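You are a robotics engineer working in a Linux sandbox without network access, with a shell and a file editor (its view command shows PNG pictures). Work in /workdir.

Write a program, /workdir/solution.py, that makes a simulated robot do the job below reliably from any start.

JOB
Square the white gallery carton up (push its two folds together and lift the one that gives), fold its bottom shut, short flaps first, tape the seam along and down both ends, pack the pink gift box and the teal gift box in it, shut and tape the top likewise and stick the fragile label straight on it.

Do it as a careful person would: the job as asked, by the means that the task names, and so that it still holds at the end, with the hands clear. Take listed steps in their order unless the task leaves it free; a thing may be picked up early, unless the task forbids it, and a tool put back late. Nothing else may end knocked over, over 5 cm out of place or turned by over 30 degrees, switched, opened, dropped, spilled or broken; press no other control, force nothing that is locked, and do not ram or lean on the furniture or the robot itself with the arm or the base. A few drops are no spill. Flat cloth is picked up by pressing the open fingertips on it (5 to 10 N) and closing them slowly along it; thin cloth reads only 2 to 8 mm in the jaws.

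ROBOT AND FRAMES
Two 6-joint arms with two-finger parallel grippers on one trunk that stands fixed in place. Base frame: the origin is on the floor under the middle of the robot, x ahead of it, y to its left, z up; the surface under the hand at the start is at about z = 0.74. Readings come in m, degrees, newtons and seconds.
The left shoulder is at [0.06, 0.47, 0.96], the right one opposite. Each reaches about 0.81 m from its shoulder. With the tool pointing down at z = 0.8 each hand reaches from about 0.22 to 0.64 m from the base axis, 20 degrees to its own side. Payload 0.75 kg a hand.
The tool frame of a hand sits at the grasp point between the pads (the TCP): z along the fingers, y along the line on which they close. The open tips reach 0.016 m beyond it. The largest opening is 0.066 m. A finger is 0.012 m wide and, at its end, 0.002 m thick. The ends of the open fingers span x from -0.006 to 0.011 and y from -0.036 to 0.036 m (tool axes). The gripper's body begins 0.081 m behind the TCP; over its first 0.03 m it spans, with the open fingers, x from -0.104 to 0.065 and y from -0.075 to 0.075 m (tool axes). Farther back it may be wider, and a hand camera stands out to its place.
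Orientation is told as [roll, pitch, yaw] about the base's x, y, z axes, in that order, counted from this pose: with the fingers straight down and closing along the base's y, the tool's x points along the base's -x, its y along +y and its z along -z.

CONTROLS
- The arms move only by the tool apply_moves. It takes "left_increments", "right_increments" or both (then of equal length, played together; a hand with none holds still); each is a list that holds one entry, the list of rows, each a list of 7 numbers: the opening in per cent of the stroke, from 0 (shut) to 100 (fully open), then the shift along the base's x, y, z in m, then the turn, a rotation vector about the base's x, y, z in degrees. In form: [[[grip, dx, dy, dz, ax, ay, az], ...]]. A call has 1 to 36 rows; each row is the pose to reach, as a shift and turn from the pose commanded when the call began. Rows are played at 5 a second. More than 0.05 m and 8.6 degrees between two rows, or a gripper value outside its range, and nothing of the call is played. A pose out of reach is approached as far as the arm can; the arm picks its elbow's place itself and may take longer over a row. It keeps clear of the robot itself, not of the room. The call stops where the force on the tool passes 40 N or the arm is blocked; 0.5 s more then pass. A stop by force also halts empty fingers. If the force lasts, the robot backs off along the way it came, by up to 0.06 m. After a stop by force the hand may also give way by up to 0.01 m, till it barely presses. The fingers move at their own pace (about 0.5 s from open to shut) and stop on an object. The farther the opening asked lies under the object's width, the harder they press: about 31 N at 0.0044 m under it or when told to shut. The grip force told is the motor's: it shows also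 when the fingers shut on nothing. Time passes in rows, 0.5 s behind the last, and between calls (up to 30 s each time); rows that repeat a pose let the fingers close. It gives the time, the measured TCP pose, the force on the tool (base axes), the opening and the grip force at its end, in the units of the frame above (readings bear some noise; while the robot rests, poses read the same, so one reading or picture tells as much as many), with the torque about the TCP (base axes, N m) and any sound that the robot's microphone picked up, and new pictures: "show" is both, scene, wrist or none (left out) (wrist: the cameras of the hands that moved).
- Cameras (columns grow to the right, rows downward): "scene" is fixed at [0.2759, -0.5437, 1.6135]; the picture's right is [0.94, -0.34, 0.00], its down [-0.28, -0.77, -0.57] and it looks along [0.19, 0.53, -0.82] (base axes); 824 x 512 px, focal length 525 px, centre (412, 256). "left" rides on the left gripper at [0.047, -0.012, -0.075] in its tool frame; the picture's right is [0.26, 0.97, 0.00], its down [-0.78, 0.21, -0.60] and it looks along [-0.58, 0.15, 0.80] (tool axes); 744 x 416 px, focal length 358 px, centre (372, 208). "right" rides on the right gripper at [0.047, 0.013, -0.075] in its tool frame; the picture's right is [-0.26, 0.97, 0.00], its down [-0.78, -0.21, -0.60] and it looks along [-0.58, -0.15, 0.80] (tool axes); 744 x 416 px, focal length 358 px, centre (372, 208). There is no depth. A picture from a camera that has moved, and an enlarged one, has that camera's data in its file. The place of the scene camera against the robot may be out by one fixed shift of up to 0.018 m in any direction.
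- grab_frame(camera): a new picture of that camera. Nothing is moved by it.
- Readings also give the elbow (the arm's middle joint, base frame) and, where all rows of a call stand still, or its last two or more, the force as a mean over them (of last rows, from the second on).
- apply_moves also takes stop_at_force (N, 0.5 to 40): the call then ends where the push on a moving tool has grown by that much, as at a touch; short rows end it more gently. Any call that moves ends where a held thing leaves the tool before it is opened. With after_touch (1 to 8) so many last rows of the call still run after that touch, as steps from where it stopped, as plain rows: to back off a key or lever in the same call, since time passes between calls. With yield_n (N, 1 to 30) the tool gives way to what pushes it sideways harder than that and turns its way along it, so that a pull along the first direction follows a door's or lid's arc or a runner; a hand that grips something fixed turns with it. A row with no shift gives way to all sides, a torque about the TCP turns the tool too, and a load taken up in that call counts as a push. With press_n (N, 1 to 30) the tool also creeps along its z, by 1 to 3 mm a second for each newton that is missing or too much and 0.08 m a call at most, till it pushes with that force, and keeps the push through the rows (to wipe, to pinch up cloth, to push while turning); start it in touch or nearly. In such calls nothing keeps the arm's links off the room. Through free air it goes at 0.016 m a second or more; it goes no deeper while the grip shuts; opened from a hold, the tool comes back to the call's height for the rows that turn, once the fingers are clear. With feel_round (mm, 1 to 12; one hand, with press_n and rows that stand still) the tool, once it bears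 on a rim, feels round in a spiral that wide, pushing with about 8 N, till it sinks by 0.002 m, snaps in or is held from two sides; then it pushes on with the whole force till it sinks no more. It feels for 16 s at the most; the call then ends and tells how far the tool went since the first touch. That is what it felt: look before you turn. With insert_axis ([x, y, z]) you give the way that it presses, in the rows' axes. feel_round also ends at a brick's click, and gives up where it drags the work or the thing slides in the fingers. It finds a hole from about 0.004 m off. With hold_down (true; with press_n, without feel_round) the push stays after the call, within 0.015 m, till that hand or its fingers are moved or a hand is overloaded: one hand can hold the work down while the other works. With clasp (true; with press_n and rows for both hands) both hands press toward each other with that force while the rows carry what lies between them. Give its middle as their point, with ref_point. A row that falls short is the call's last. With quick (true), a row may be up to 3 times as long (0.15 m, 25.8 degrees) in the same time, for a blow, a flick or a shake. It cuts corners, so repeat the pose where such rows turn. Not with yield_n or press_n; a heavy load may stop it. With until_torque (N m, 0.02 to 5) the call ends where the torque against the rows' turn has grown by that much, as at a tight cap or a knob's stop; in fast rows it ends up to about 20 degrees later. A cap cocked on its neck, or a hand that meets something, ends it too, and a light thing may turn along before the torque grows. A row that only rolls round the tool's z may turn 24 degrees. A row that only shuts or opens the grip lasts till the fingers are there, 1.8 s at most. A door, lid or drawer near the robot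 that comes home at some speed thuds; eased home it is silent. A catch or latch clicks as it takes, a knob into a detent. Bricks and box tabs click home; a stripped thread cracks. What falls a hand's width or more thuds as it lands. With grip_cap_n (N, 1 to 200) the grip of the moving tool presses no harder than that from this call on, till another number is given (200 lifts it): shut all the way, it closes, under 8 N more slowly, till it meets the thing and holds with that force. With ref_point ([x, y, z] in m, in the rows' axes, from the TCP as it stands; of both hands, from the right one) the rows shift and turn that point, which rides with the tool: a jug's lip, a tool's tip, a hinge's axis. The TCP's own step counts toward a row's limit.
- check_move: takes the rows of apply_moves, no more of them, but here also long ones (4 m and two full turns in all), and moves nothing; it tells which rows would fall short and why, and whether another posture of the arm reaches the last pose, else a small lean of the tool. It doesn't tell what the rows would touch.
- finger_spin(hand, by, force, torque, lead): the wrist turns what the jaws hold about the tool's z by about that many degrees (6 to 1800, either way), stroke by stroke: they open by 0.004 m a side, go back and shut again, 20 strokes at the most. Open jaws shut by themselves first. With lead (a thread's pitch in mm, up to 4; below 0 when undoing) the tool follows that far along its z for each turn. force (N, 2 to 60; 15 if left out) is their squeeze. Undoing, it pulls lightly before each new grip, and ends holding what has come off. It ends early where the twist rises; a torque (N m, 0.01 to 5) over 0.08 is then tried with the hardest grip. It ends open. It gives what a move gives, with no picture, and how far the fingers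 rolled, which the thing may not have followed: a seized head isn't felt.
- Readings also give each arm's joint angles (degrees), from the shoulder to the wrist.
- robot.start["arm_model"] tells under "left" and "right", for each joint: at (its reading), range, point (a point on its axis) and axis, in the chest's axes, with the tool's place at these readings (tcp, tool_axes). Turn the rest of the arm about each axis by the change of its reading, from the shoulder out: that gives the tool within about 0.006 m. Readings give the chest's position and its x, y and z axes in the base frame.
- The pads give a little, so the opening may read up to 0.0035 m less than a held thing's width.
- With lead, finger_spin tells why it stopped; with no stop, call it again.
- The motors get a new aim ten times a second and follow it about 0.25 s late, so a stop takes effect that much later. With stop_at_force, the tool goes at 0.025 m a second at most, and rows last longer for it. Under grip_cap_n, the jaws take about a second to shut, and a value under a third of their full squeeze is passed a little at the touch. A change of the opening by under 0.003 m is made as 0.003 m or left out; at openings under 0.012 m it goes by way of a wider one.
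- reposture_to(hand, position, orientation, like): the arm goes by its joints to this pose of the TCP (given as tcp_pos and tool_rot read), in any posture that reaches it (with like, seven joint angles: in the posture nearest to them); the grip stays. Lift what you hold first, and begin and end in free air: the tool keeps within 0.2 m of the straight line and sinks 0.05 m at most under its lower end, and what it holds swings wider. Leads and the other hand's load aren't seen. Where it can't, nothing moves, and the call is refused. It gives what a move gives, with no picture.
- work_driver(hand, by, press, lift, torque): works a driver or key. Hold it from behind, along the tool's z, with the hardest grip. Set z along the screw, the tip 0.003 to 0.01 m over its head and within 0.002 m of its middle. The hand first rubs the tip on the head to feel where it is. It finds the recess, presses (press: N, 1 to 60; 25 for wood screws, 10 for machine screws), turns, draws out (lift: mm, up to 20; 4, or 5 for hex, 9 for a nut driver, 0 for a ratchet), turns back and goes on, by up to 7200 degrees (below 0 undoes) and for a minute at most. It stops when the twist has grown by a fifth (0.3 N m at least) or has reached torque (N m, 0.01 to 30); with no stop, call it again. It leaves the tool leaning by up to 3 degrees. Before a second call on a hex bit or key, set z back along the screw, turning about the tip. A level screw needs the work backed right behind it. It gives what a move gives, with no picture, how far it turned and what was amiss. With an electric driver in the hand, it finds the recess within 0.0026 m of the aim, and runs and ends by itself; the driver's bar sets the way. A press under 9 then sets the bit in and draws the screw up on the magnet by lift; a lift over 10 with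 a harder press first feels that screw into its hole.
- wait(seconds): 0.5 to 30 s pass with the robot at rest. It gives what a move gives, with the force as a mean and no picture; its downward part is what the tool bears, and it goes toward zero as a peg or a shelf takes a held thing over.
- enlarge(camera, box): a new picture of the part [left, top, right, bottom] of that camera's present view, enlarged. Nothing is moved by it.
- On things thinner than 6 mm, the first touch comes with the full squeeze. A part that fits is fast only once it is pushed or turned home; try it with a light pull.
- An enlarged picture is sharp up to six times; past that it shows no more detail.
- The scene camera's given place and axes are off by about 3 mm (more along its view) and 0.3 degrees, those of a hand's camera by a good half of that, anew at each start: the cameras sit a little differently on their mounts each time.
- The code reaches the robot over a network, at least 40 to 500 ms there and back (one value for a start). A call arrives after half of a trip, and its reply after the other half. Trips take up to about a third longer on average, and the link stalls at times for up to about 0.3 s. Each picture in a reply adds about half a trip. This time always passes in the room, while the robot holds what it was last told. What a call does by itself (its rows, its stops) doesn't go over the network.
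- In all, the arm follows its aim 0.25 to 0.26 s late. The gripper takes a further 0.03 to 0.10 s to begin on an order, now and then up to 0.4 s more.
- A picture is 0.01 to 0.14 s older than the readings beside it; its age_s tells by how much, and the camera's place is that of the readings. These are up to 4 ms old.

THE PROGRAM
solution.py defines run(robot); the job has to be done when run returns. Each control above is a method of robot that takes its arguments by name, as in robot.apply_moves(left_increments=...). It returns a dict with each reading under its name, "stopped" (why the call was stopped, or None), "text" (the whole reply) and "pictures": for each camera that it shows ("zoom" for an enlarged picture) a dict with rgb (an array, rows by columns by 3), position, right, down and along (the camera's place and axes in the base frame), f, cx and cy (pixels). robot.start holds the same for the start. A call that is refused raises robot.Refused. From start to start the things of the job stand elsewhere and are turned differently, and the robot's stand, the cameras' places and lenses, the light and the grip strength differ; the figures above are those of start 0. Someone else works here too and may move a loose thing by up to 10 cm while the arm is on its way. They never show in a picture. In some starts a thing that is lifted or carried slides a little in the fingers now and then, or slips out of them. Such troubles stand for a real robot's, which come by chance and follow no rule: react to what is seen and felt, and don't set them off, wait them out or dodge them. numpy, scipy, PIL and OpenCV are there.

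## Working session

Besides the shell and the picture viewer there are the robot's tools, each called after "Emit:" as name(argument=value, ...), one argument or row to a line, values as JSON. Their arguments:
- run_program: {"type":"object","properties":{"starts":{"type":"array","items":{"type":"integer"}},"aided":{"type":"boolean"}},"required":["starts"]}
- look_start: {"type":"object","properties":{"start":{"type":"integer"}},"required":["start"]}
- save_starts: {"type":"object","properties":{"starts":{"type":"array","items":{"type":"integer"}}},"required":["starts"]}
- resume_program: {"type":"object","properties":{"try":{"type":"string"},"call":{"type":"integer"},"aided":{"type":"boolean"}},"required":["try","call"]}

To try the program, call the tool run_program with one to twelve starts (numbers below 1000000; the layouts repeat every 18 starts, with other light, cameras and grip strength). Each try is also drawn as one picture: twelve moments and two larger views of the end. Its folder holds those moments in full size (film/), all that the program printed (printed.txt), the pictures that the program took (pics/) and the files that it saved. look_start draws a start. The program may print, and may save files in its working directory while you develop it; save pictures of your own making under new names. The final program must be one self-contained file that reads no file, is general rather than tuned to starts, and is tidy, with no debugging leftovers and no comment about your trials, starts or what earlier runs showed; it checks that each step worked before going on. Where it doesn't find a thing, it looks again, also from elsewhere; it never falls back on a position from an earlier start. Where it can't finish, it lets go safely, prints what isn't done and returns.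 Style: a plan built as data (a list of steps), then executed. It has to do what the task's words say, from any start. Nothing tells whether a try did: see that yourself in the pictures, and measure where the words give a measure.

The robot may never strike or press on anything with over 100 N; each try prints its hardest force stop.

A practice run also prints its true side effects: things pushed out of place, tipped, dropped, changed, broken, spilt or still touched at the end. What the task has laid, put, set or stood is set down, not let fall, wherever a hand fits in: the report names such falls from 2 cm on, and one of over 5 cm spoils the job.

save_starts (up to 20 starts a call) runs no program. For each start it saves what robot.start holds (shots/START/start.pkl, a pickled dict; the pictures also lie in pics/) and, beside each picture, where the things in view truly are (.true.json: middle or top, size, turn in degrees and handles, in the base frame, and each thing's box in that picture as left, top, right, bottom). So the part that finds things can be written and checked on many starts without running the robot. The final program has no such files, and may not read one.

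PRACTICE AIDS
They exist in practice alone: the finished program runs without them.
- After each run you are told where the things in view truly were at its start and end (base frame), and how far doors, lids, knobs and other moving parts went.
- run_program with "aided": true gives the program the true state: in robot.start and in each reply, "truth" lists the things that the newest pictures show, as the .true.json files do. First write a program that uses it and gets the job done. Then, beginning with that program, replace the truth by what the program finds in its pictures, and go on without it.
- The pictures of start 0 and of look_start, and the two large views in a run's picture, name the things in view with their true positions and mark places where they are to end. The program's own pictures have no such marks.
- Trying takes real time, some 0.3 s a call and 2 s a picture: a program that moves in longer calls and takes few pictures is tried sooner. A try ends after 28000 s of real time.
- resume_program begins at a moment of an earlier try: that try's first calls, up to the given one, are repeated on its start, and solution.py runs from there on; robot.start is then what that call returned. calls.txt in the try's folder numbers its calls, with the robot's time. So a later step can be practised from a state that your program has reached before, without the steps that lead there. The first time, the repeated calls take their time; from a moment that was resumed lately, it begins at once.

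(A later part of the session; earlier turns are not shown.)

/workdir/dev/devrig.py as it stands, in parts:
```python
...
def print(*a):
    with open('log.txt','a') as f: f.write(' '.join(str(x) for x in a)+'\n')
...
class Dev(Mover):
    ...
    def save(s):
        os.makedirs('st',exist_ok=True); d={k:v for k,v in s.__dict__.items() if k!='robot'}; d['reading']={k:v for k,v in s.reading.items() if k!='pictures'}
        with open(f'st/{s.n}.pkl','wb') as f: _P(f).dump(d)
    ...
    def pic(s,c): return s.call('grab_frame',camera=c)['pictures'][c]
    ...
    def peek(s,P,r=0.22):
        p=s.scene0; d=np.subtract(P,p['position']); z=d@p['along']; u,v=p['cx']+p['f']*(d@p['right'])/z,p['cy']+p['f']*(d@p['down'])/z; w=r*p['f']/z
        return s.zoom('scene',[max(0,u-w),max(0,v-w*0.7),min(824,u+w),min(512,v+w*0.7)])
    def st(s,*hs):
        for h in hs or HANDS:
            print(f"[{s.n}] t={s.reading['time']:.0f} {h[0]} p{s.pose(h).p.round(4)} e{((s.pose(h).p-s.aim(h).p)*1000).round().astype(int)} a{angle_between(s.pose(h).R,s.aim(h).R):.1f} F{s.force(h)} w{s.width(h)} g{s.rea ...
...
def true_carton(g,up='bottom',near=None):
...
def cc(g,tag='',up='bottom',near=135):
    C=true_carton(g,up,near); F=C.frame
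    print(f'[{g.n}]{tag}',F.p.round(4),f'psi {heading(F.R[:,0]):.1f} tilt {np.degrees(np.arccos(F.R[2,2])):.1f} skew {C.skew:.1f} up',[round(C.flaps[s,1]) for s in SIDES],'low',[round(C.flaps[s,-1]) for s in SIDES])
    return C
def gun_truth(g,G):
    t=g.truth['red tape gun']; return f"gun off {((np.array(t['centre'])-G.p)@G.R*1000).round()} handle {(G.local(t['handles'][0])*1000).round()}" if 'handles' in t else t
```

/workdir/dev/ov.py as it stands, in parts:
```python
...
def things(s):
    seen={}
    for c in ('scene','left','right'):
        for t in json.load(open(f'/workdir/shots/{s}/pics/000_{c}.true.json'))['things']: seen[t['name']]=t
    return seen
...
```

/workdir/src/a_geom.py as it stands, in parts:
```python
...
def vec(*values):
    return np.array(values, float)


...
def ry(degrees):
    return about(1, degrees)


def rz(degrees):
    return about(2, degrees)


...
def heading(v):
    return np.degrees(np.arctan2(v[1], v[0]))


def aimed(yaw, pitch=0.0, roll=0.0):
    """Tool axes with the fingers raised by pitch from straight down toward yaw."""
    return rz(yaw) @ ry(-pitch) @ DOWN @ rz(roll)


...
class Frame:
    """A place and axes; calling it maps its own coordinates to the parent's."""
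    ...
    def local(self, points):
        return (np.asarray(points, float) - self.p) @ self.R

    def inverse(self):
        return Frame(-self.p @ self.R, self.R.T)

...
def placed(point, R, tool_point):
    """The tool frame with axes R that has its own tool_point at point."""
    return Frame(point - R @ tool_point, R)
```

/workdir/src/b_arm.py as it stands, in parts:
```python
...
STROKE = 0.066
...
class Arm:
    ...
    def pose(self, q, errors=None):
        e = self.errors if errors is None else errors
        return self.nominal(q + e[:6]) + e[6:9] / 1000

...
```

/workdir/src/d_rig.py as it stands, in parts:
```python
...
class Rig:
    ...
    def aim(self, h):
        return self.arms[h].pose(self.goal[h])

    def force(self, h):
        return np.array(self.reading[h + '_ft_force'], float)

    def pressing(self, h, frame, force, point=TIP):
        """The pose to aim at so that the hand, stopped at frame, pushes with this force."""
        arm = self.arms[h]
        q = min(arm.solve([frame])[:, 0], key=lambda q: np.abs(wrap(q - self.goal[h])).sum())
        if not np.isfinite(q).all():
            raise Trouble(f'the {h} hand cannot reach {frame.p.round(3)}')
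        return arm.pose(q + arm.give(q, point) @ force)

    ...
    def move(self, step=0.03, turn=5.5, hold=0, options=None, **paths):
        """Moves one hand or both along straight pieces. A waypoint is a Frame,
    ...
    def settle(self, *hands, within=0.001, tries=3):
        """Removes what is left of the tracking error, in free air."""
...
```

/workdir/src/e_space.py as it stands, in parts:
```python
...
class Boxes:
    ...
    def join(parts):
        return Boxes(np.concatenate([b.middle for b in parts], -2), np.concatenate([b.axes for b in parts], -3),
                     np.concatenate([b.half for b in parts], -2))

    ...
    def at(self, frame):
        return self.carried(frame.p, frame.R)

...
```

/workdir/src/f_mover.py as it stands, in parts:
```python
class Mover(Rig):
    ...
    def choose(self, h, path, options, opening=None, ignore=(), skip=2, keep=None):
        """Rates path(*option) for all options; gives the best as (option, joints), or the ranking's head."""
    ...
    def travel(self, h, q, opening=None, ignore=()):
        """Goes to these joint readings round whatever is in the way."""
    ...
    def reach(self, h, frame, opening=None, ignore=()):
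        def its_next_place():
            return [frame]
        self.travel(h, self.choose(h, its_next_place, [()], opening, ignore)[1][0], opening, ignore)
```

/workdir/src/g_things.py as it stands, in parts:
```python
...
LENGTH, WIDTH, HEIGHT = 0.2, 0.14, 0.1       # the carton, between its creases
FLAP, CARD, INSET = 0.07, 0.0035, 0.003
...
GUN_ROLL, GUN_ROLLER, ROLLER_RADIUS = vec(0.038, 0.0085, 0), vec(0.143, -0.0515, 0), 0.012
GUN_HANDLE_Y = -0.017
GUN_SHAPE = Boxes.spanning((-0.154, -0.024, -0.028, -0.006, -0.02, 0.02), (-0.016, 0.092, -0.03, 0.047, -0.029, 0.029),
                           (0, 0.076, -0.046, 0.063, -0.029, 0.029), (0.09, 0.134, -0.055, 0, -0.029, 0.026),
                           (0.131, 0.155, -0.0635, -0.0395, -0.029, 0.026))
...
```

View /workdir/pics/m.png

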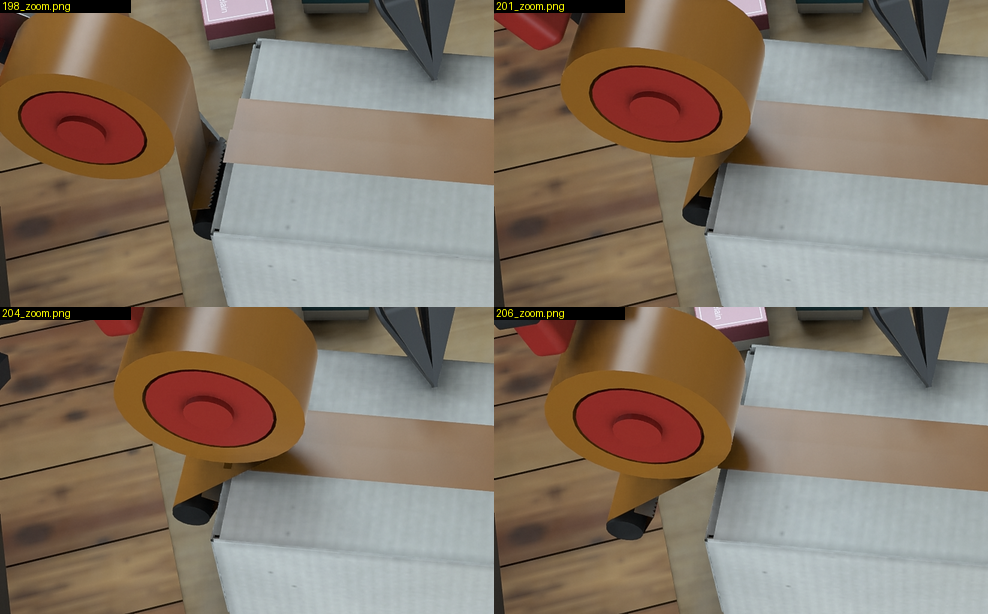

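```bash
cd /workdir
cat > dev/e33.py <<'EOF'
def look(g,h,P,dirs,d=0.16,opening=STROKE):
    "aim the hand camera at P from one of the directions (heading, elevation)"
    axes=np.column_stack([(0.26,0.97,0),(-0.78,0.21,-0.6),(-0.58,0.15,0.8)])*(vec(1,1,1)[:,None] if h=='left' else 1)
    if h=='right': axes=np.column_stack([(-0.26,0.97,0),(-0.78,-0.21,-0.6),(-0.58,-0.15,0.8)])
    def looking(yaw,pitch,roll): R=aimed(yaw,pitch,roll); return [placed(P,R,vec(0.0,0,d-0.075))]
    o,q=g.choose(h,looking,dirs,opening,skip=0); print('look',o); g.travel(h,q[0],opening); return g.pic(h)
def experiment(g):
    C=cc(g,near=160); F=C.frame
    T=g.pose('left'); g.move(left=[T+Z*0.01,T+Z*0.06],step=0.01)
    T=g.gun0.frame@Frame(vec(-0.055,GUN_HANDLE_Y,0.0),aimed(0,35,180))
    g.move(right=g.aim('right')+F.R@vec(0.01,0,0.08)); g.reach('right',T+Z*0.1); g.move(right=T+Z*0.001,step=0.008,hold=2); g.st('right')
    g.move(right=STROKE,hold=2); g.move(right=T-T.R[:,2]*0.07); g.loads['right']=None; g.things['gun']=g.gun0; g.pic('scene'); g.peek(T.p,0.2); print(g.truth['red tape gun'],g.gun0.frame.p,heading(g.gun0.frame.R[:,0]))
    look(g,'left',F(0.1,0,0.02),[(y,p,r) for y in (-20,-40,-60) for p in (60,50) for r in (0,180)])
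    look(g,'right',F(-0.1,0,0.02),[(y,p,r) for y in (110,100,90,80) for p in (60,50,70) for r in (0,180)])
    L=Frame(g.truth['fragile label']['centre'],rz(g.truth['fragile label']['yaw']+90))
    look(g,'left',L(-0.04,0,0),[(y,p,r) for y in (0,-20) for p in (60,50) for r in (0,180)]); g.peek(L.p,0.1)
EOF
V=v dev/mk dev/e33.py 052 160 | cut -c1-150; python3 - <<'EOF'
import json,glob
for s in range(18):
    T={}
    for x in sorted(glob.glob(f'/workdir/shots/{s}/pics/*.true.json')):
        d=json.load(open(x))
        for t in (d if isinstance(d,list) else d.get('things',d)): T[t['name']]=t
    f=lambda k:'%.2f %5.2f %4.0f'%(*T[k]['centre'][:2],T[k]['yaw']) if k in T else '      -        '
    print('%2d'%s,' | '.join(f(k) for k in ('white gallery carton','pink gift box','teal gift box','fragile label','red tape gun','carton leaflet')))
print(T['pink gift box'])
EOF
```

```text
dry ok
[160] [ 0.4433 -0.0755  0.8642] psi 158.8 tilt 2.5 skew -0.7 up [90, 90, 91, 90] low [0, 1, 0, -2]
[165] t=414 r p[ 0.4614 -0.4825  0.7794] e[10 -3  9] a1.8 F[ 0.6 -1.1 -1.5] w0.0 g19.8
{'name': 'red tape gun', 'centre': [0.289, -0.023, 0.997], 'size': [0.307, 0.125, 0.058], 'yaw': -24.0, 'tilt': 89, 'foot_top_z': [0.831, 1.162], 'han
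look (-20, 60, 0)
look (110, 70, 0)
look (0, 60, 0)
end call 177
 0 0.47 -0.12  -90 | 0.36  0.16  -86 | 0.50  0.14  -96 | 0.59  0.17  -96 |       -         |       -        
 1       -         | 0.41  0.09  -75 | 0.53  0.11  -74 | 0.65  0.11  -89 |       -         |       -        
 2 0.52 -0.12  -90 | 0.41  0.12  -95 | 0.55  0.16  -75 | 0.65  0.14  -91 |       -         |       -        
 3 0.42 -0.02  -90 | 0.31  0.26 -101 | 0.44  0.26 -112 | 0.54  0.26  -86 |       -         |       -        
 4 0.42 -0.07  -90 | 0.30  0.21  -76 | 0.42  0.17 -101 | 0.53  0.22 -100 |       -         |       -        
 5 0.42 -0.12  -90 | 0.33  0.14  -87 | 0.41  0.13  -99 | 0.52  0.16  -79 |       -         |       -        
 6 0.47 -0.02  -90 | 0.38  0.22  -93 | 0.47  0.23 -105 | 0.58  0.26  -93 |       -         |       -        
 7 0.42 -0.02  -90 | 0.30  0.27  -81 | 0.41  0.23  -88 | 0.54  0.25  -86 |       -         |       -        
 8 0.42 -0.02  -90 | 0.30  0.22  -79 | 0.43  0.27 -120 | 0.55  0.26  -82 |       -         |       -        
 9 0.47 -0.12  -90 | 0.38  0.12  -83 | 0.48  0.13  -87 | 0.58  0.15  -88 |       -         |       -        
10 0.47 -0.07  -90 | 0.38  0.21  -86 | 0.47  0.21  -83 | 0.59  0.20  -84 |       -         |       -        
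11 0.42 -0.07  -90 | 0.31  0.18  -75 | 0.41  0.18  -98 | 0.55  0.21  -85 |       -         |       -        
12 0.47 -0.12  -91 | 0.38  0.14  -81 | 0.47  0.17  -82 | 0.59  0.15  -95 |       -         |       -        
13 0.42 -0.17  -90 | 0.32  0.11  -72 | 0.42  0.09  -92 | 0.52  0.10  -70 |       -         |       -        
14       -         | 0.42  0.14 -100 | 0.53  0.15  -85 | 0.64  0.16  -85 |       -         |       -        
15 0.42 -0.12  -90 | 0.31  0.14  -89 | 0.43  0.16  -94 | 0.54  0.14  -86 |       -         |       -        
16 0.42 -0.02  -90 | 0.31  0.23 -108 | 0.43  0.26 -107 | 0.55  0.25  -86 |       -         |       -        
17 0.42 -0.07  -90 | 0.33  0.17  -72 | 0.42  0.19  -93 | 0.55  0.19  -90 |       -         |       -        
{'name': 'pink gift box', 'centre': [0.33, 0.168, 0.757], 'size': [0.125, 0.056, 0.034], 'yaw': -72.0, 'tilt': 0, 'foot_top_z': [0.74, 0.774], 'box': [291, 213, 347, 268]}
```

Emit:
resume_program(
  try="052_start6",
  call=160,
  aided=true,
)

```text
start 6: the program ran to its end; ended at 457 s after 17 calls; force stops 0; side effects: none; picture: runs/053_start6/film.png
truly, at the start (base frame, m): white gallery carton middle [0.47, -0.02, 0.742], turned -90.0 degrees; pink gift box middle [0.379, 0.22, 0.757], turned -93.0 degrees; white gallery carton inside top [0.425, -0.02, 0.813], turned -90.0 degrees; teal gift box middle [0.473, 0.229, 0.757], turned -105.0 degrees; fragile label middle [0.585, 0.26, 0.815], turned -93.0 degrees; white gallery carton front bottom flap middle [0.384, -0.02, 0.742], turned to 0.0 degrees (shut 90.0, open 0.0); white gallery carton left bottom flap middle [0.388, 0.01, 0.748], turned to 0.0 degrees (shut 90.0, open 0.0); white gallery carton back bottom flap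 middle [0.384, -0.16, 0.751], turned to 0.0 degrees (shut 90.0, open 0.0); label feeder middle [0.611, 0.259, 0.777], turned -93.0 degrees; white gallery carton right bottom flap middle [0.388, -0.19, 0.744], turned to -0.0 degrees (shut 90.0, open 0.0); white gallery carton left wall middle [0.47, 0.01, 0.748], turned to 2.0 degrees (shut 90.0, open 0.0); white gallery carton back wall middle [0.47, -0.16, 0.751], turned to 178.0 degrees (shut 90.0, open 0.0); white gallery carton right wall middle [0.47, -0.19, 0.744], turned to 2.0 degrees (shut 90.0, open 0.0); white gallery carton left top flap middle [0.552, 0.01, 0.748], turned to 0.0 degrees (shut 90.0, open 0.0); white gallery carton front top flap middle [0.556, -0.02, 0.742], turned to 0.0 degrees (shut 90.0, open 0.0); white gallery carton back top flap middle [0.556, -0.16, 0.751], turned to 0.0 degrees (shut 90.0, open 0.0)
truly, at the end (base frame, m): white gallery carton middle [0.47, -0.009, 0.861], turned 159.0 degrees; pink gift box middle [0.379, 0.22, 0.757], turned -93.0 degrees; white gallery carton inside top [0.443, -0.076, 0.906], turned 159.0 degrees; teal gift box middle [0.473, 0.229, 0.757], turned -105.0 degrees; fragile label middle [0.585, 0.26, 0.815], turned -93.0 degrees; white gallery carton left wall middle [0.538, -0.113, 0.861], turned to 89.3 degrees (shut 90.0, open 0.0); white gallery carton left bottom flap middle [0.504, -0.1, 0.908], turned to 90.6 degrees (shut 90.0, open 0.0); white gallery carton back bottom flap middle [0.429, -0.11, 0.912], turned to 90.3 degrees (shut 90.0, open 0.0); white gallery carton left top flap middle [0.538, -0.113, 0.779], turned to 0.0 degrees (shut 90.0, open 0.0); label feeder middle [0.611, 0.259, 0.777], turned -93.0 degrees; white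 gallery carton back wall middle [0.416, -0.143, 0.861], turned to 90.7 degrees (shut 90.0, open 0.0); white gallery carton front bottom flap middle [0.457, -0.043, 0.912], turned to 90.4 degrees (shut 90.0, open 0.0); white gallery carton back top flap middle [0.416, -0.142, 0.775], turned to 1.4 degrees (shut 90.0, open 0.0); white gallery carton right bottom flap middle [0.381, -0.052, 0.908], turned to 90.5 degrees (shut 90.0, open 0.0); white gallery carton right wall middle [0.348, -0.039, 0.861], turned to 89.3 degrees (shut 90.0, open 0.0); carton leaflet middle [0.84, -0.116, 0.873], turned -96.0 degrees
truly, parts that move: white gallery carton front bottom flap turns from 90 (shut) to 0 (open) degrees: 0 at the start, 0 to 90.4 on the way, 90.4 at the end; white gallery carton left bottom flap turns from 90 (shut) to 0 (open) degrees: 0 at the start, 0 to 90.7 on the way, 90.6 at the end; white gallery carton back bottom flap turns from 90 (shut) to 0 (open) degrees: 0 at the start, 0 to 90.4 on the way, 90.3 at the end; white gallery carton right bottom flap turns from 90 (shut) to 0 (open) degrees: -0 at the start, -0 to 90.7 on the way, 90.5 at the end; white gallery carton left wall turns from 90 (shut) to 0 (open) degrees: 2 at the start, 2 to 89.3 on the way, 89.3 at the end; white gallery carton back wall turns from 90 (shut) to 0 (open) degrees: 178 at the start, 90.7 to 178 on the way, 90.7 at the end; white gallery carton right wall turns from 90 (shut) to 0 (open) degrees: 2 at the start, 2 to 89.3 on the way, 89.3 at the end; white gallery carton left top flap turns from 90 (shut) to 0 (open) degrees: 0 at the start, 0 to 0 on the way, 0 at the end
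```

```bash
cd /workdir; dev/see 6 2 0.72 | cut -c1-330
```

```text
[160] [ 0.4433 -0.0755  0.8642] psi 158.8 tilt 2.5 skew -0.7 up [90, 90, 91, 90] low [0, 1, 0, -2]
[165] t=433 r p[ 0.4555 -0.4824  0.7744] e[ 4 -3  4] a0.9 F[-5.7  0.   4.8] w0.0218 g20.1
{'name': 'red tape gun', 'centre': [0.507, -0.457, 0.769], 'size': [0.307, 0.125, 0.058], 'yaw': 10.0, 'tilt': 0, 'foot_top_z': [0.74, 0.798], 'handles': [[0.418, -0.49, 0.769]]} [ 0.503 -0.453  0.769] 10.0
look (-20, 60, 0)
look (110, 70, 0)
look (0, 60, 0)
end call 177
```

View /workdir/pics/m.png

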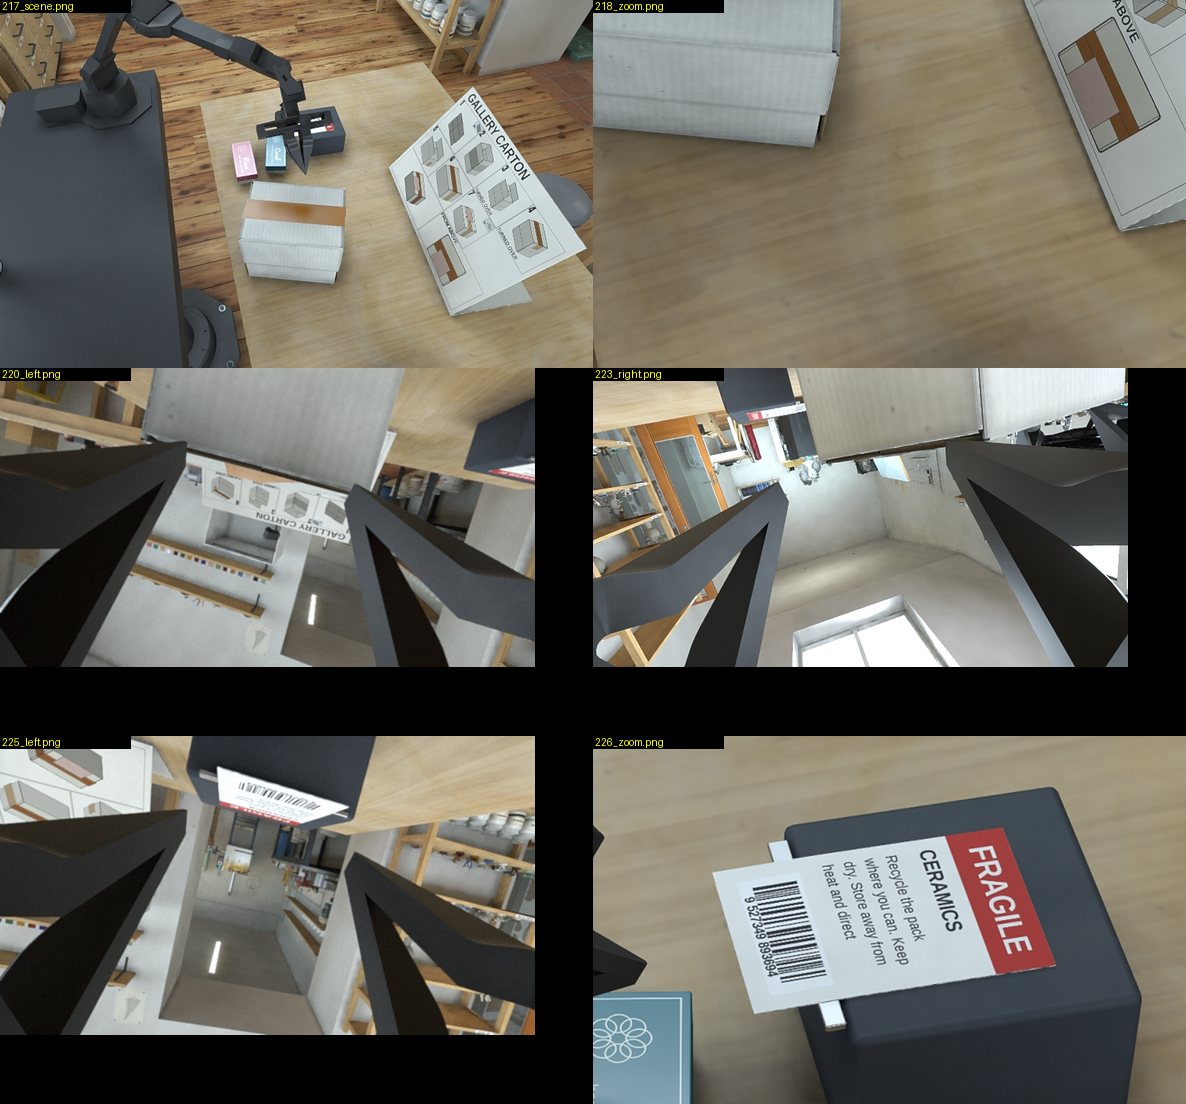

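```bash
cd /workdir; python3 - <<'EOF'
from PIL import Image
a=Image.open('runs/052_start6/pics/198_zoom.png').crop((270,130,450,410)).resize((450,700),Image.LANCZOS)
b=Image.open('runs/053_start6/pics/220_left.png').crop((230,60,480,190)).resize((750,390),Image.LANCZOS)
c=Image.open('runs/053_start6/pics/223_right.png').crop((300,60,550,160)).resize((750,300),Image.LANCZOS)
M=Image.new('RGB',(1200,700)); M.paste(a,(0,0)); M.paste(b,(450,0)); M.paste(c,(450,395)); M.save('pics/m.png')
EOF
grep -n -i 'heard' runs/05[12]*/calls.txt runs/05[12]*/printed.txt | head
```

```text
(no output)
```

View /workdir/pics/m.png

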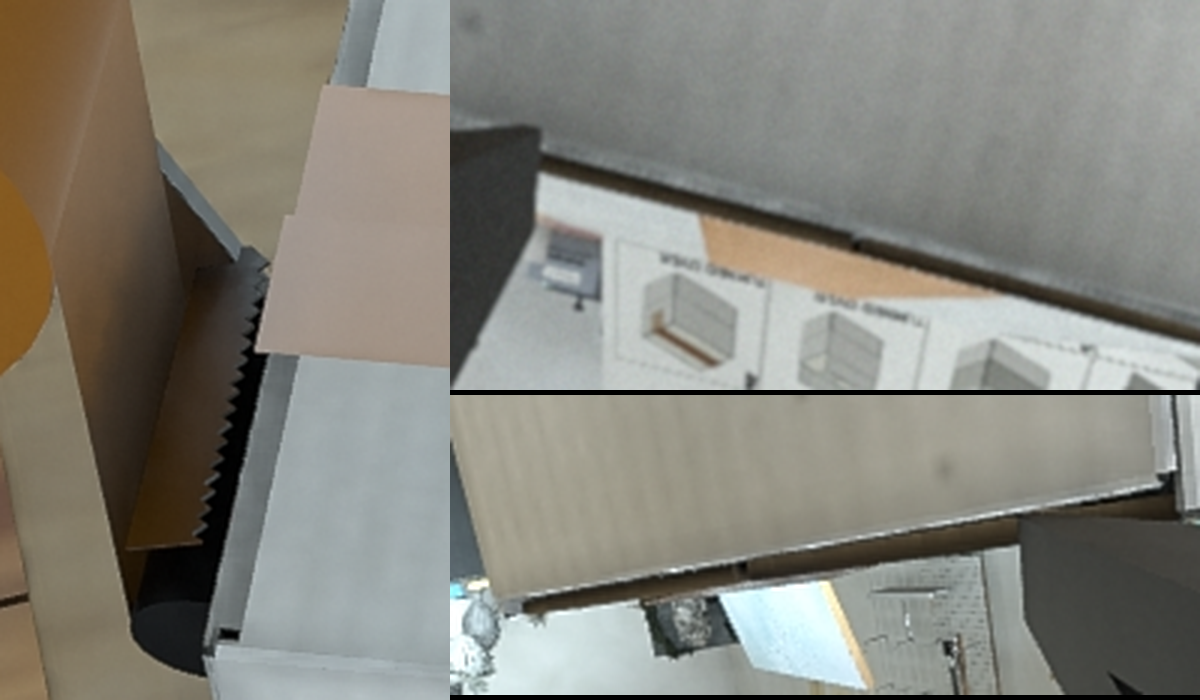

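```bash
cd /workdir
cat > dev/e31.py <<'EOF'
def experiment(g):
    C=cc(g,near=160); F=C.frame
    held=g.held=Frame(vec(0.002,0,-0.014),ry(19)).inverse()@g.held; g.loads['right']=GUN_SHAPE.at(held.inverse()); rp=held.local(GUN_ROLLER)
    def gun(x,z,lean): return F@placed(vec(x,0,z),ry(lean)@np.column_stack([-Z,-X,Y]),GUN_ROLLER)@held
    def pr(x,z,lean,fx,fz): return g.pressing('right',gun(x,z,lean),F.R@vec(fx,0,fz),rp)
    def show(tag):
        D=true_carton(g,near=160)
        print(g.n,tag,'carton',(F.local(D.frame.p)*1000).round(),'roller',(F.local(g.pose('right')(rp))*1000).round(),'aim',(F.local(g.aim('right')(rp))*1000).round(),'F',(g.force('right')@F.R).round(),gun_truth(g,g.pose('right')@held.inverse()))
    x0=-LENGTH/2-CARD-ROLLER_RADIUS; z1=0.0545+ROLLER_RADIUS; L=-8
    g.move(right=gun(x0-0.012,-0.005,L),step=0.01); g.settle('right'); show('ready')
    for dx in (0,4,8,12,17,22):
        g.move(right=gun(x0+dx/1000,-0.005,L),step=0.003,hold=2); show(f'dx {dx}')
    for z in (0.015,0.03,0.045): g.move(right=gun(x0+0.022,z,L),step=0.005); show('up')
    g.peek(F(-0.1,0,0.03),0.12)
EOF
dev/mk dev/e31.py 050 133
```

```text
dry ok
TROUBLE the right hand cannot reach [ 0.625 -0.15   1.05 ] (joints [19. nan nan nan nan nan]) [10]
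```

Emit:
resume_program(
  try="050_start6",
  call=133,
  aided=true,
)

```text
start 6: the program ran to its end; ended at 359 s after 0 calls; force stops 0; side effects: pk carton back bottom is still touched; pk carton front bottom is still touched; pk gun is still touched; picture: runs/054_start6/film.png
truly, at the start (base frame, m): white gallery carton middle [0.47, -0.02, 0.742], turned -90.0 degrees; pink gift box middle [0.379, 0.22, 0.757], turned -93.0 degrees; white gallery carton inside top [0.425, -0.02, 0.813], turned -90.0 degrees; teal gift box middle [0.473, 0.229, 0.757], turned -105.0 degrees; fragile label middle [0.585, 0.26, 0.815], turned -93.0 degrees; white gallery carton front bottom flap middle [0.384, -0.02, 0.742], turned to 0.0 degrees (shut 90.0, open 0.0); white gallery carton left bottom flap middle [0.388, 0.01, 0.748], turned to 0.0 degrees (shut 90.0, open 0.0); white gallery carton back bottom flap middle [0.384, -0.16, 0.751], turned to 0.0 degrees (shut 90.0, open 0.0); label feeder middle [0.611, 0.259, 0.777], turned -93.0 degrees; white gallery carton right bottom flap middle [0.388, -0.19, 0.744], turned to -0.0 degrees (shut 90.0, open 0.0); white gallery carton left wall middle [0.47, 0.01, 0.748], turned to 2.0 degrees (shut 90.0, open 0.0); white gallery carton back wall middle [0.47, -0.16, 0.751], turned to 178.0 degrees (shut 90.0, open 0.0); white gallery carton right wall middle [0.47, -0.19, 0.744], turned to 2.0 degrees (shut 90.0, open 0.0); white gallery carton left top flap middle [0.552, 0.01, 0.748], turned to 0.0 degrees (shut 90.0, open 0.0); white gallery carton front top flap middle [0.556, -0.02, 0.742], turned to 0.0 degrees (shut 90.0, open 0.0); white gallery carton back top flap middle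 [0.556, -0.16, 0.751], turned to 0.0 degrees (shut 90.0, open 0.0)
truly, at the end (base frame, m): white gallery carton middle [0.468, -0.013, 0.861], turned 159.0 degrees; pink gift box middle [0.379, 0.22, 0.757], turned -93.0 degrees; white gallery carton inside top [0.442, -0.08, 0.906], turned 159.0 degrees; teal gift box middle [0.473, 0.229, 0.757], turned -105.0 degrees; fragile label middle [0.585, 0.26, 0.815], turned -93.0 degrees; white gallery carton right bottom flap middle [0.379, -0.056, 0.908], turned to 90.7 degrees (shut 90.0, open 0.0); white gallery carton right wall middle [0.346, -0.042, 0.861], turned to 89.3 degrees (shut 90.0, open 0.0); red tape gun middle [0.642, -0.143, 0.986], turned 98.0 degrees; white gallery carton front bottom flap middle [0.455, -0.046, 0.912], turned to 90.4 degrees (shut 90.0, open 0.0); white gallery carton back bottom flap middle [0.427, -0.113, 0.912], turned to 90.4 degrees (shut 90.0, open 0.0); white gallery carton back wall middle [0.414, -0.146, 0.861], turned to 90.7 degrees (shut 90.0, open 0.0); white gallery carton left bottom flap middle [0.503, -0.103, 0.908], turned to 90.6 degrees (shut 90.0, open 0.0); white gallery carton right top flap middle [0.346, -0.042, 0.779], turned to -0.0 degrees (shut 90.0, open 0.0); white gallery carton back top flap middle [0.415, -0.143, 0.775], turned to 4.4 degrees (shut 90.0, open 0.0); white gallery carton left wall middle [0.536, -0.117, 0.861], turned to 89.3 degrees (shut 90.0, open 0.0); white gallery carton left top flap middle [0.536, -0.117, 0.779], turned to 0.0 degrees (shut 90.0, open 0.0)
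truly, parts that move: white gallery carton front bottom flap turns from 90 (shut) to 0 (open) degrees: 0 at the start, 0 to 90.4 on the way, 90.4 at the end; white gallery carton left bottom flap turns from 90 (shut) to 0 (open) degrees: 0 at the start, 0 to 90.6 on the way, 90.6 at the end; white gallery carton back bottom flap turns from 90 (shut) to 0 (open) degrees: 0 at the start, 0 to 90.4 on the way, 90.4 at the end; white gallery carton right bottom flap turns from 90 (shut) to 0 (open) degrees: -0 at the start, -0 to 90.7 on the way, 90.7 at the end; white gallery carton left wall turns from 90 (shut) to 0 (open) degrees: 2 at the start, 2 to 89.3 on the way, 89.3 at the end; white gallery carton back wall turns from 90 (shut) to 0 (open) degrees: 178 at the start, 90.7 to 178 on the way, 90.7 at the end; white gallery carton right wall turns from 90 (shut) to 0 (open) degrees: 2 at the start, 2 to 89.3 on the way, 89.3 at the end; white gallery carton left top flap turns from 90 (shut) to 0 (open) degrees: 0 at the start, 0 to 0 on the way, 0 at the end
```

```bash
cd /workdir; cat $(dev/last)/log.txt
```

```text
[133] [ 0.4413 -0.0796  0.861 ] psi 158.8 tilt 0.0 skew -0.7 up [91, 90, 91, 90] low [0, 4, 0, -2]
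TROUBLE the right hand cannot reach [ 0.625 -0.149  1.05 ] (joints [20. nan nan nan nan nan]) [10]
end call 133
```

```bash
cd /workdir; sed -i 's/L=-8/L=5/' dev/e31.py; dev/mk dev/e31.py 050 133
```

```text
dry ok
```

Emit:
resume_program(
  try="050_start6",
  call=133,
  aided=true,
)

```text
start 6: the program ran to its end; ended at 378 s after 14 calls; force stops 0; side effects: pk carton back bottom is still touched; pk carton front bottom is still touched; pk gun is still touched; picture: runs/055_start6/film.png
truly, at the start (base frame, m): white gallery carton middle [0.47, -0.02, 0.742], turned -90.0 degrees; pink gift box middle [0.379, 0.22, 0.757], turned -93.0 degrees; white gallery carton inside top [0.425, -0.02, 0.813], turned -90.0 degrees; teal gift box middle [0.473, 0.229, 0.757], turned -105.0 degrees; fragile label middle [0.585, 0.26, 0.815], turned -93.0 degrees; white gallery carton front bottom flap middle [0.384, -0.02, 0.742], turned to 0.0 degrees (shut 90.0, open 0.0); white gallery carton left bottom flap middle [0.388, 0.01, 0.748], turned to 0.0 degrees (shut 90.0, open 0.0); white gallery carton back bottom flap middle [0.384, -0.16, 0.751], turned to 0.0 degrees (shut 90.0, open 0.0); label feeder middle [0.611, 0.259, 0.777], turned -93.0 degrees; white gallery carton right bottom flap middle [0.388, -0.19, 0.744], turned to -0.0 degrees (shut 90.0, open 0.0); white gallery carton left wall middle [0.47, 0.01, 0.748], turned to 2.0 degrees (shut 90.0, open 0.0); white gallery carton back wall middle [0.47, -0.16, 0.751], turned to 178.0 degrees (shut 90.0, open 0.0); white gallery carton right wall middle [0.47, -0.19, 0.744], turned to 2.0 degrees (shut 90.0, open 0.0); white gallery carton left top flap middle [0.552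, 0.01, 0.748], turned to 0.0 degrees (shut 90.0, open 0.0); white gallery carton front top flap middle [0.556, -0.02, 0.742], turned to 0.0 degrees (shut 90.0, open 0.0); white gallery carton back top flap middle [0.556, -0.16, 0.751], turned to 0.0 degrees (shut 90.0, open 0.0)
truly, at the end (base frame, m): white gallery carton middle [0.468, -0.013, 0.861], turned 159.0 degrees; pink gift box middle [0.379, 0.22, 0.757], turned -93.0 degrees; white gallery carton inside top [0.442, -0.08, 0.906], turned 159.0 degrees; teal gift box middle [0.473, 0.229, 0.757], turned -105.0 degrees; fragile label middle [0.585, 0.26, 0.815], turned -93.0 degrees; white gallery carton right bottom flap middle [0.379, -0.056, 0.908], turned to 90.7 degrees (shut 90.0, open 0.0); white gallery carton right wall middle [0.346, -0.042, 0.861], turned to 89.3 degrees (shut 90.0, open 0.0); red tape gun middle [0.573, -0.134, 1.054], turned -25.0 degrees; white gallery carton front bottom flap middle [0.455, -0.046, 0.912], turned to 90.4 degrees (shut 90.0, open 0.0); white gallery carton back bottom flap middle [0.427, -0.113, 0.912], turned to 90.4 degrees (shut 90.0, open 0.0); white gallery carton back wall middle [0.414, -0.146, 0.861], turned to 90.7 degrees (shut 90.0, open 0.0); white gallery carton left bottom flap middle [0.503, -0.103, 0.908], turned to 90.6 degrees (shut 90.0, open 0.0); white gallery carton back top flap middle [0.415, -0.143, 0.775], turned to 4.4 degrees (shut 90.0, open 0.0); white gallery carton left wall middle [0.536, -0.117, 0.861], turned to 89.3 degrees (shut 90.0, open 0.0); white gallery carton left top flap middle [0.536, -0.117, 0.779], turned to 0.0 degrees (shut 90.0, open 0.0); carton leaflet middle [0.84, -0.116, 0.873], turned -96.0 degrees
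truly, parts that move: white gallery carton front bottom flap turns from 90 (shut) to 0 (open) degrees: 0 at the start, 0 to 90.4 on the way, 90.4 at the end; white gallery carton left bottom flap turns from 90 (shut) to 0 (open) degrees: 0 at the start, 0 to 90.6 on the way, 90.6 at the end; white gallery carton back bottom flap turns from 90 (shut) to 0 (open) degrees: 0 at the start, 0 to 90.4 on the way, 90.4 at the end; white gallery carton right bottom flap turns from 90 (shut) to 0 (open) degrees: -0 at the start, -0 to 90.7 on the way, 90.7 at the end; white gallery carton left wall turns from 90 (shut) to 0 (open) degrees: 2 at the start, 2 to 89.3 on the way, 89.3 at the end; white gallery carton back wall turns from 90 (shut) to 0 (open) degrees: 178 at the start, 90.7 to 178 on the way, 90.7 at the end; white gallery carton right wall turns from 90 (shut) to 0 (open) degrees: 2 at the start, 2 to 89.3 on the way, 89.3 at the end; white gallery carton left top flap turns from 90 (shut) to 0 (open) degrees: 0 at the start, 0 to 0 on the way, 0 at the end
```

```bash
cd /workdir; cat $(dev/last)/log.txt
```

```text
[133] [ 0.4413 -0.0796  0.861 ] psi 158.8 tilt 0.0 skew -0.7 up [91, 90, 91, 90] low [0, 4, 0, -2]
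137 ready carton [0. 0. 0.] roller [-128.    1.   -6.] aim [-127.   -0.   -5.] F [-11. -12.  -3.] gun off [0. 0. 0.] handle [-93. -17.  -1.]
138 dx 0 carton [0. 0. 0.] roller [-115.    1.   -5.] aim [-116.    0.   -5.] F [-17. -19.   3.] gun off [0. 0. 0.] handle [-93. -17.  -1.]
139 dx 4 carton [0. 0. 0.] roller [-115.    3.   -4.] aim [-111.   -0.   -5.] F [-18. -19.   1.] gun off [-0. -0.  0.] handle [-94. -17.  -1.]
140 dx 8 carton [0. 0. 0.] roller [-114.    3.   -4.] aim [-107.   -0.   -5.] F [-17. -18.   2.] gun off [-0. -0.  0.] handle [-94. -18.  -1.]
141 dx 12 carton [0. 0. 0.] roller [-112.    4.   -4.] aim [-103.    0.   -5.] F [-18. -18.   2.] gun off [-0.  0.  0.] handle [-94. -18.  -1.]
142 dx 17 carton [0. 0. 0.] roller [-109.    5.   -4.] aim [-98.   0.  -5.] F [-18. -18.   1.] gun off [-1.  1.  0.] handle [-93. -18.  -1.]
143 dx 22 carton [0. 0. 0.] roller [-106.    5.   -3.] aim [-93.   0.  -5.] F [-18. -17.   2.] gun off [-0.  2.  0.] handle [-93. -18.  -1.]
144 up carton [0. 0. 0.] roller [-105.    4.   13.] aim [-93.   0.  15.] F [  9.  16. -12.] gun off [-1.  3.  1.] handle [-93. -19.  -1.]
145 up carton [0. 0. 0.] roller [-105.    3.   29.] aim [-93.   0.  30.] F [ 10.  16. -13.] gun off [-1.  2.  0.] handle [-93. -19.  -1.]
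146 up carton [0. 0. 0.] roller [-105.    3.   45.] aim [-93.  -0.  45.] F [ 11.  17. -15.] gun off [0. 2. 0.] handle [-93. -19.  -0.]
end call 147
```

```bash
cd /workdir
cat > dev/e32.py <<'EOF'
def experiment(g):
    C=cc(g,near=160); F=Frame(C.frame.p,rz(heading(C.frame.R[:,0]))); held=g.held; rp=held.local(GUN_ROLLER)
    def gun(x,z,lean): return F@placed(vec(x,0,z),ry(lean)@np.column_stack([-Z,-X,Y]),GUN_ROLLER)@held
    def pr(x,z,lean,fx,fz): return g.pressing('right',gun(x,z,lean),F.R@vec(fx,0,fz),rp)
    def show(tag):
        D=true_carton(g,near=160)
        print(g.n,tag,'carton',(F.local(D.frame.p)*1000).round(),'roller',(F.local(g.pose('right')(rp))*1000).round(),'aim',(F.local(g.aim('right')(rp))*1000).round(),'F',(g.force('right')@F.R).round(),gun_truth(g,g.pose('right')@held.inverse()),g.q('right').round())
    x=LENGTH/2+CARD+ROLLER_RADIUS; L=75
    g.move(right=pr(x,0.05,L,-2,0),step=0.005); show('lean')
    g.move(right=pr(x,0.05,L,-8,0),step=0.005,hold=2); show('press')
    for z in (0.03,0.01,-0.01): g.move(right=pr(x,z,L,-8,0),step=0.005); show('down')
    g.peek(F(0.1,0,0.03),0.14)
    g.move(right=pr(x,-0.01,36,-5,0),step=0.01,turn=3,hold=1); show('cut')
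    g.move(right=[gun(x+0.03,-0.01,36),gun(x+0.03,0.15,36)],step=0.01); T=g.pose('left'); g.move(left=[T+Z*0.01,T+Z*0.06],step=0.01)
    g.reach('right',g.aim('right')+vec(0.1,-0.25,0))
    look(g,'left',F(0.1,0,0.0),[(y,p,r) for y in (-20,-40,-60) for p in (40,50) for r in (0,180)],d=0.2)
EOF
sed -n '/^def look/,/^def experiment/p' dev/e33.py | grep -v 'axes=\|^def experiment' >> dev/devrig.py
V=v dev/mk dev/e32.py 052 150 | cut -c1-200
```

```text
dry ok
[150] [ 0.4423 -0.0766  0.8632] psi 158.8 tilt 1.8 skew -0.7 up [90, 90, 91, 90] low [0, 2, 0, -2]
151 lean carton [0. 0. 0.] roller [115.  -3.  59.] aim [111.   2.  51.] F [-3.  5. -3.] gun off [20.  7.  8.] handle [-74.  10.   6.] [101.  29.  89. -84.  80.  37.]
152 press carton [0. 0. 0.] roller [95.  9. 61.] aim [96.  8. 56.] F [-3.  5. -3.] gun off [4. 4. 3.] handle [-90.  11.   5.] [ 99.  29.  91. -85.  80.  35.]
153 down carton [0. 0. 0.] roller [97.  6. 38.] aim [96.  8. 36.] F [-3.  5. -3.] gun off [-1. 26.  5.] handle [-95.  31.   6.] [ 99.  31.  91. -85.  79.  39.]
154 down carton [0. 0. 0.] roller [97.  6. 18.] aim [96.  8. 15.] F [-3.  5. -3.] gun off [-6. 45.  5.] handle [-100.   51.    6.] [ 99.  33.  92. -86.  79.  42.]
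155 down carton [0. 0. 0.] roller [97.  6. -2.] aim [96.  9. -5.] F [-3.  5. -3.] gun off [-11.  64.   5.] handle [-105.   70.    6.] [ 99.  35.  92. -86.  79.  44.]
157 cut carton [0. 0. 0.] roller [99. -8. 29.] aim [94.  5. -4.] F [-3.  5. -3.] gun off [-24. -73.   6.] handle [-101. -127.    2.] [ 81.   7.  94. -52.  51.  21.]
look (-20, 40, 0)
end call 162
```

Emit:
resume_program(
  try="052_start6",
  call=150,
  aided=true,
)

```text
start 6: the program ran to its end; ended at 430 s after 12 calls; force stops 0; side effects: pk gun is still touched; picture: runs/056_start6/film.png
truly, at the start (base frame, m): white gallery carton middle [0.47, -0.02, 0.742], turned -90.0 degrees; pink gift box middle [0.379, 0.22, 0.757], turned -93.0 degrees; white gallery carton inside top [0.425, -0.02, 0.813], turned -90.0 degrees; teal gift box middle [0.473, 0.229, 0.757], turned -105.0 degrees; fragile label middle [0.585, 0.26, 0.815], turned -93.0 degrees; white gallery carton front bottom flap middle [0.384, -0.02, 0.742], turned to 0.0 degrees (shut 90.0, open 0.0); white gallery carton left bottom flap middle [0.388, 0.01, 0.748], turned to 0.0 degrees (shut 90.0, open 0.0); white gallery carton back bottom flap middle [0.384, -0.16, 0.751], turned to 0.0 degrees (shut 90.0, open 0.0); label feeder middle [0.611, 0.259, 0.777], turned -93.0 degrees; white gallery carton right bottom flap middle [0.388, -0.19, 0.744], turned to -0.0 degrees (shut 90.0, open 0.0); white gallery carton left wall middle [0.47, 0.01, 0.748], turned to 2.0 degrees (shut 90.0, open 0.0); white gallery carton back wall middle [0.47, -0.16, 0.751], turned to 178.0 degrees (shut 90.0, open 0.0); white gallery carton right wall middle [0.47, -0.19, 0.744], turned to 2.0 degrees (shut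 90.0, open 0.0); white gallery carton left top flap middle [0.552, 0.01, 0.748], turned to 0.0 degrees (shut 90.0, open 0.0); white gallery carton front top flap middle [0.556, -0.02, 0.742], turned to 0.0 degrees (shut 90.0, open 0.0); white gallery carton back top flap middle [0.556, -0.16, 0.751], turned to 0.0 degrees (shut 90.0, open 0.0)
truly, at the end (base frame, m): white gallery carton middle [0.47, -0.01, 0.861], turned 159.0 degrees; pink gift box middle [0.379, 0.22, 0.757], turned -93.0 degrees; white gallery carton inside top [0.443, -0.077, 0.906], turned 159.0 degrees; teal gift box middle [0.473, 0.229, 0.757], turned -105.0 degrees; fragile label middle [0.585, 0.26, 0.815], turned -93.0 degrees; red tape gun middle [0.359, -0.258, 1.153], turned -21.0 degrees; white gallery carton right bottom flap middle [0.381, -0.053, 0.908], turned to 90.5 degrees (shut 90.0, open 0.0); white gallery carton right wall middle [0.348, -0.04, 0.861], turned to 89.3 degrees (shut 90.0, open 0.0); white gallery carton back bottom flap middle [0.429, -0.11, 0.912], turned to 90.3 degrees (shut 90.0, open 0.0); white gallery carton front bottom flap middle [0.457, -0.043, 0.912], turned to 90.4 degrees (shut 90.0, open 0.0); white gallery carton right top flap middle [0.348, -0.04, 0.779], turned to -0.0 degrees (shut 90.0, open 0.0); white gallery carton back wall middle [0.416, -0.143, 0.861], turned to 90.7 degrees (shut 90.0, open 0.0); white gallery carton left bottom flap middle [0.504, -0.101, 0.908], turned to 90.6 degrees (shut 90.0, open 0.0); white gallery carton back top flap middle [0.416, -0.142, 0.775], turned to 1.8 degrees (shut 90.0, open 0.0); white gallery carton front top flap middle [0.469, -0.01, 0.775], turned to 0.7 degrees (shut 90.0, open 0.0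); white gallery carton left wall middle [0.538, -0.114, 0.861], turned to 89.3 degrees (shut 90.0, open 0.0)
truly, parts that move: white gallery carton front bottom flap turns from 90 (shut) to 0 (open) degrees: 0 at the start, 0 to 90.4 on the way, 90.4 at the end; white gallery carton left bottom flap turns from 90 (shut) to 0 (open) degrees: 0 at the start, 0 to 90.7 on the way, 90.6 at the end; white gallery carton back bottom flap turns from 90 (shut) to 0 (open) degrees: 0 at the start, 0 to 90.4 on the way, 90.3 at the end; white gallery carton right bottom flap turns from 90 (shut) to 0 (open) degrees: -0 at the start, -0 to 90.7 on the way, 90.5 at the end; white gallery carton left wall turns from 90 (shut) to 0 (open) degrees: 2 at the start, 2 to 89.3 on the way, 89.3 at the end; white gallery carton back wall turns from 90 (shut) to 0 (open) degrees: 178 at the start, 90.7 to 178 on the way, 90.7 at the end; white gallery carton right wall turns from 90 (shut) to 0 (open) degrees: 2 at the start, 2 to 89.3 on the way, 89.3 at the end; white gallery carton left top flap turns from 90 (shut) to 0 (open) degrees: 0 at the start, 0 to 0 on the way, 0 at the end
```

```bash
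cd /workdir; dev/see 2 2 0.7 | cut -c1-230
```

```text
[150] [ 0.4423 -0.0766  0.8632] psi 158.8 tilt 1.8 skew -0.7 up [90, 90, 91, 90] low [0, 2, 0, -2]
151 lean carton [0. 0. 0.] roller [115.   3.  42.] aim [111.   2.  51.] F [-6.  9. -2.] gun off [ 0.  0. -1.] handle [-94. -14.  -1.] [101.  30.  90. -83.  79.  38.]
TEXT 152 ['heard: rip']
152 press carton [0. 0. 0.] roller [110.   7.  43.] aim [96.  8. 56.] F [ 1.  6. -1.] gun off [ 1. -2. -0.] handle [-94. -14.  -0.] [101.  30.  90. -83.  79.  36.]
TEXT 153 ['heard: rip']
153 down carton [0. 0. 0.] roller [108.   7.  24.] aim [96.  8. 36.] F [ 6. -0.  0.] gun off [ 1. -2. -0.] handle [-94. -12.  -1.] [100.  32.  91. -84.  79.  40.]
TEXT 154 ['heard: rip']
154 down carton [0. 0. 0.] roller [107.   8.   5.] aim [96.  8. 15.] F [ 7. -1.  1.] gun off [ 1. -2.  0.] handle [-94. -12.  -1.] [100.  34.  92. -84.  79.  43.]
155 down carton [0. 0. 0.] roller [107.   8. -14.] aim [96.  9. -5.] F [ 6. -1.  0.] gun off [ 1. -2.  0.] handle [-94. -12.  -0.] [100.  36.  92. -85.  79.  45.]
157 cut carton [-1. -0.  0.] roller [106.   2.  -3.] aim [94.  5. -4.] F [ 4. -2. -9.] gun off [ 2. -5.  1.] handle [-93. -12.  -1.] [ 81.  10.  94. -51.  52.  22.]
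TEXT 158 ['heard: snap']
look (-20, 40, 0)
end call 162
```

View /workdir/pics/m.png

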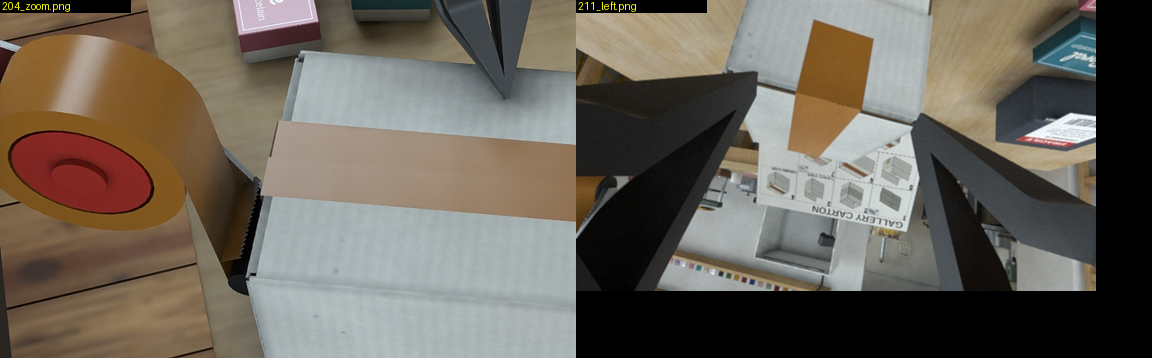

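```bash
cd /workdir
python3 - <<'EOF'
s=open('/workdir/dev/e32.py').read()
i=s.index("    x=LENGTH/2+CARD+ROLLER_RADIUS; L=75")
s=s[:i]+'''    x=LENGTH/2+CARD+ROLLER_RADIUS; z=0.05
    for L,f in ((75,1),(75,3),(52,8),(63,8),(75,5),(75,8)):
        g.move(right=pr(x,z,L,-1,0),step=0.008); z-=0.013
        g.move(right=[pr(x,z+0.013,L,-f,0),pr(x,z,L,-f,0)],step=0.003); show(f'L{L} f{f}')
    g.move(right=[gun(x+0.03,z,75),gun(x+0.03,0.15,36)],step=0.01); T=g.pose('left'); g.move(left=[T+Z*0.01,T+Z*0.06],step=0.01)
    g.reach('right',g.aim('right')+vec(0.1,-0.25,0)); show('away')
    look(g,'left',F(0.1,0,0.0),[(y,p,r) for y in (-20,-40,-60) for p in (40,50) for r in (0,180)],d=0.2)
'''
open('/workdir/dev/e32.py','w').write(s.replace(",g.q('right').round()",""))
EOF
dev/mk dev/e32.py 052 150
```

```text
dry ok
```

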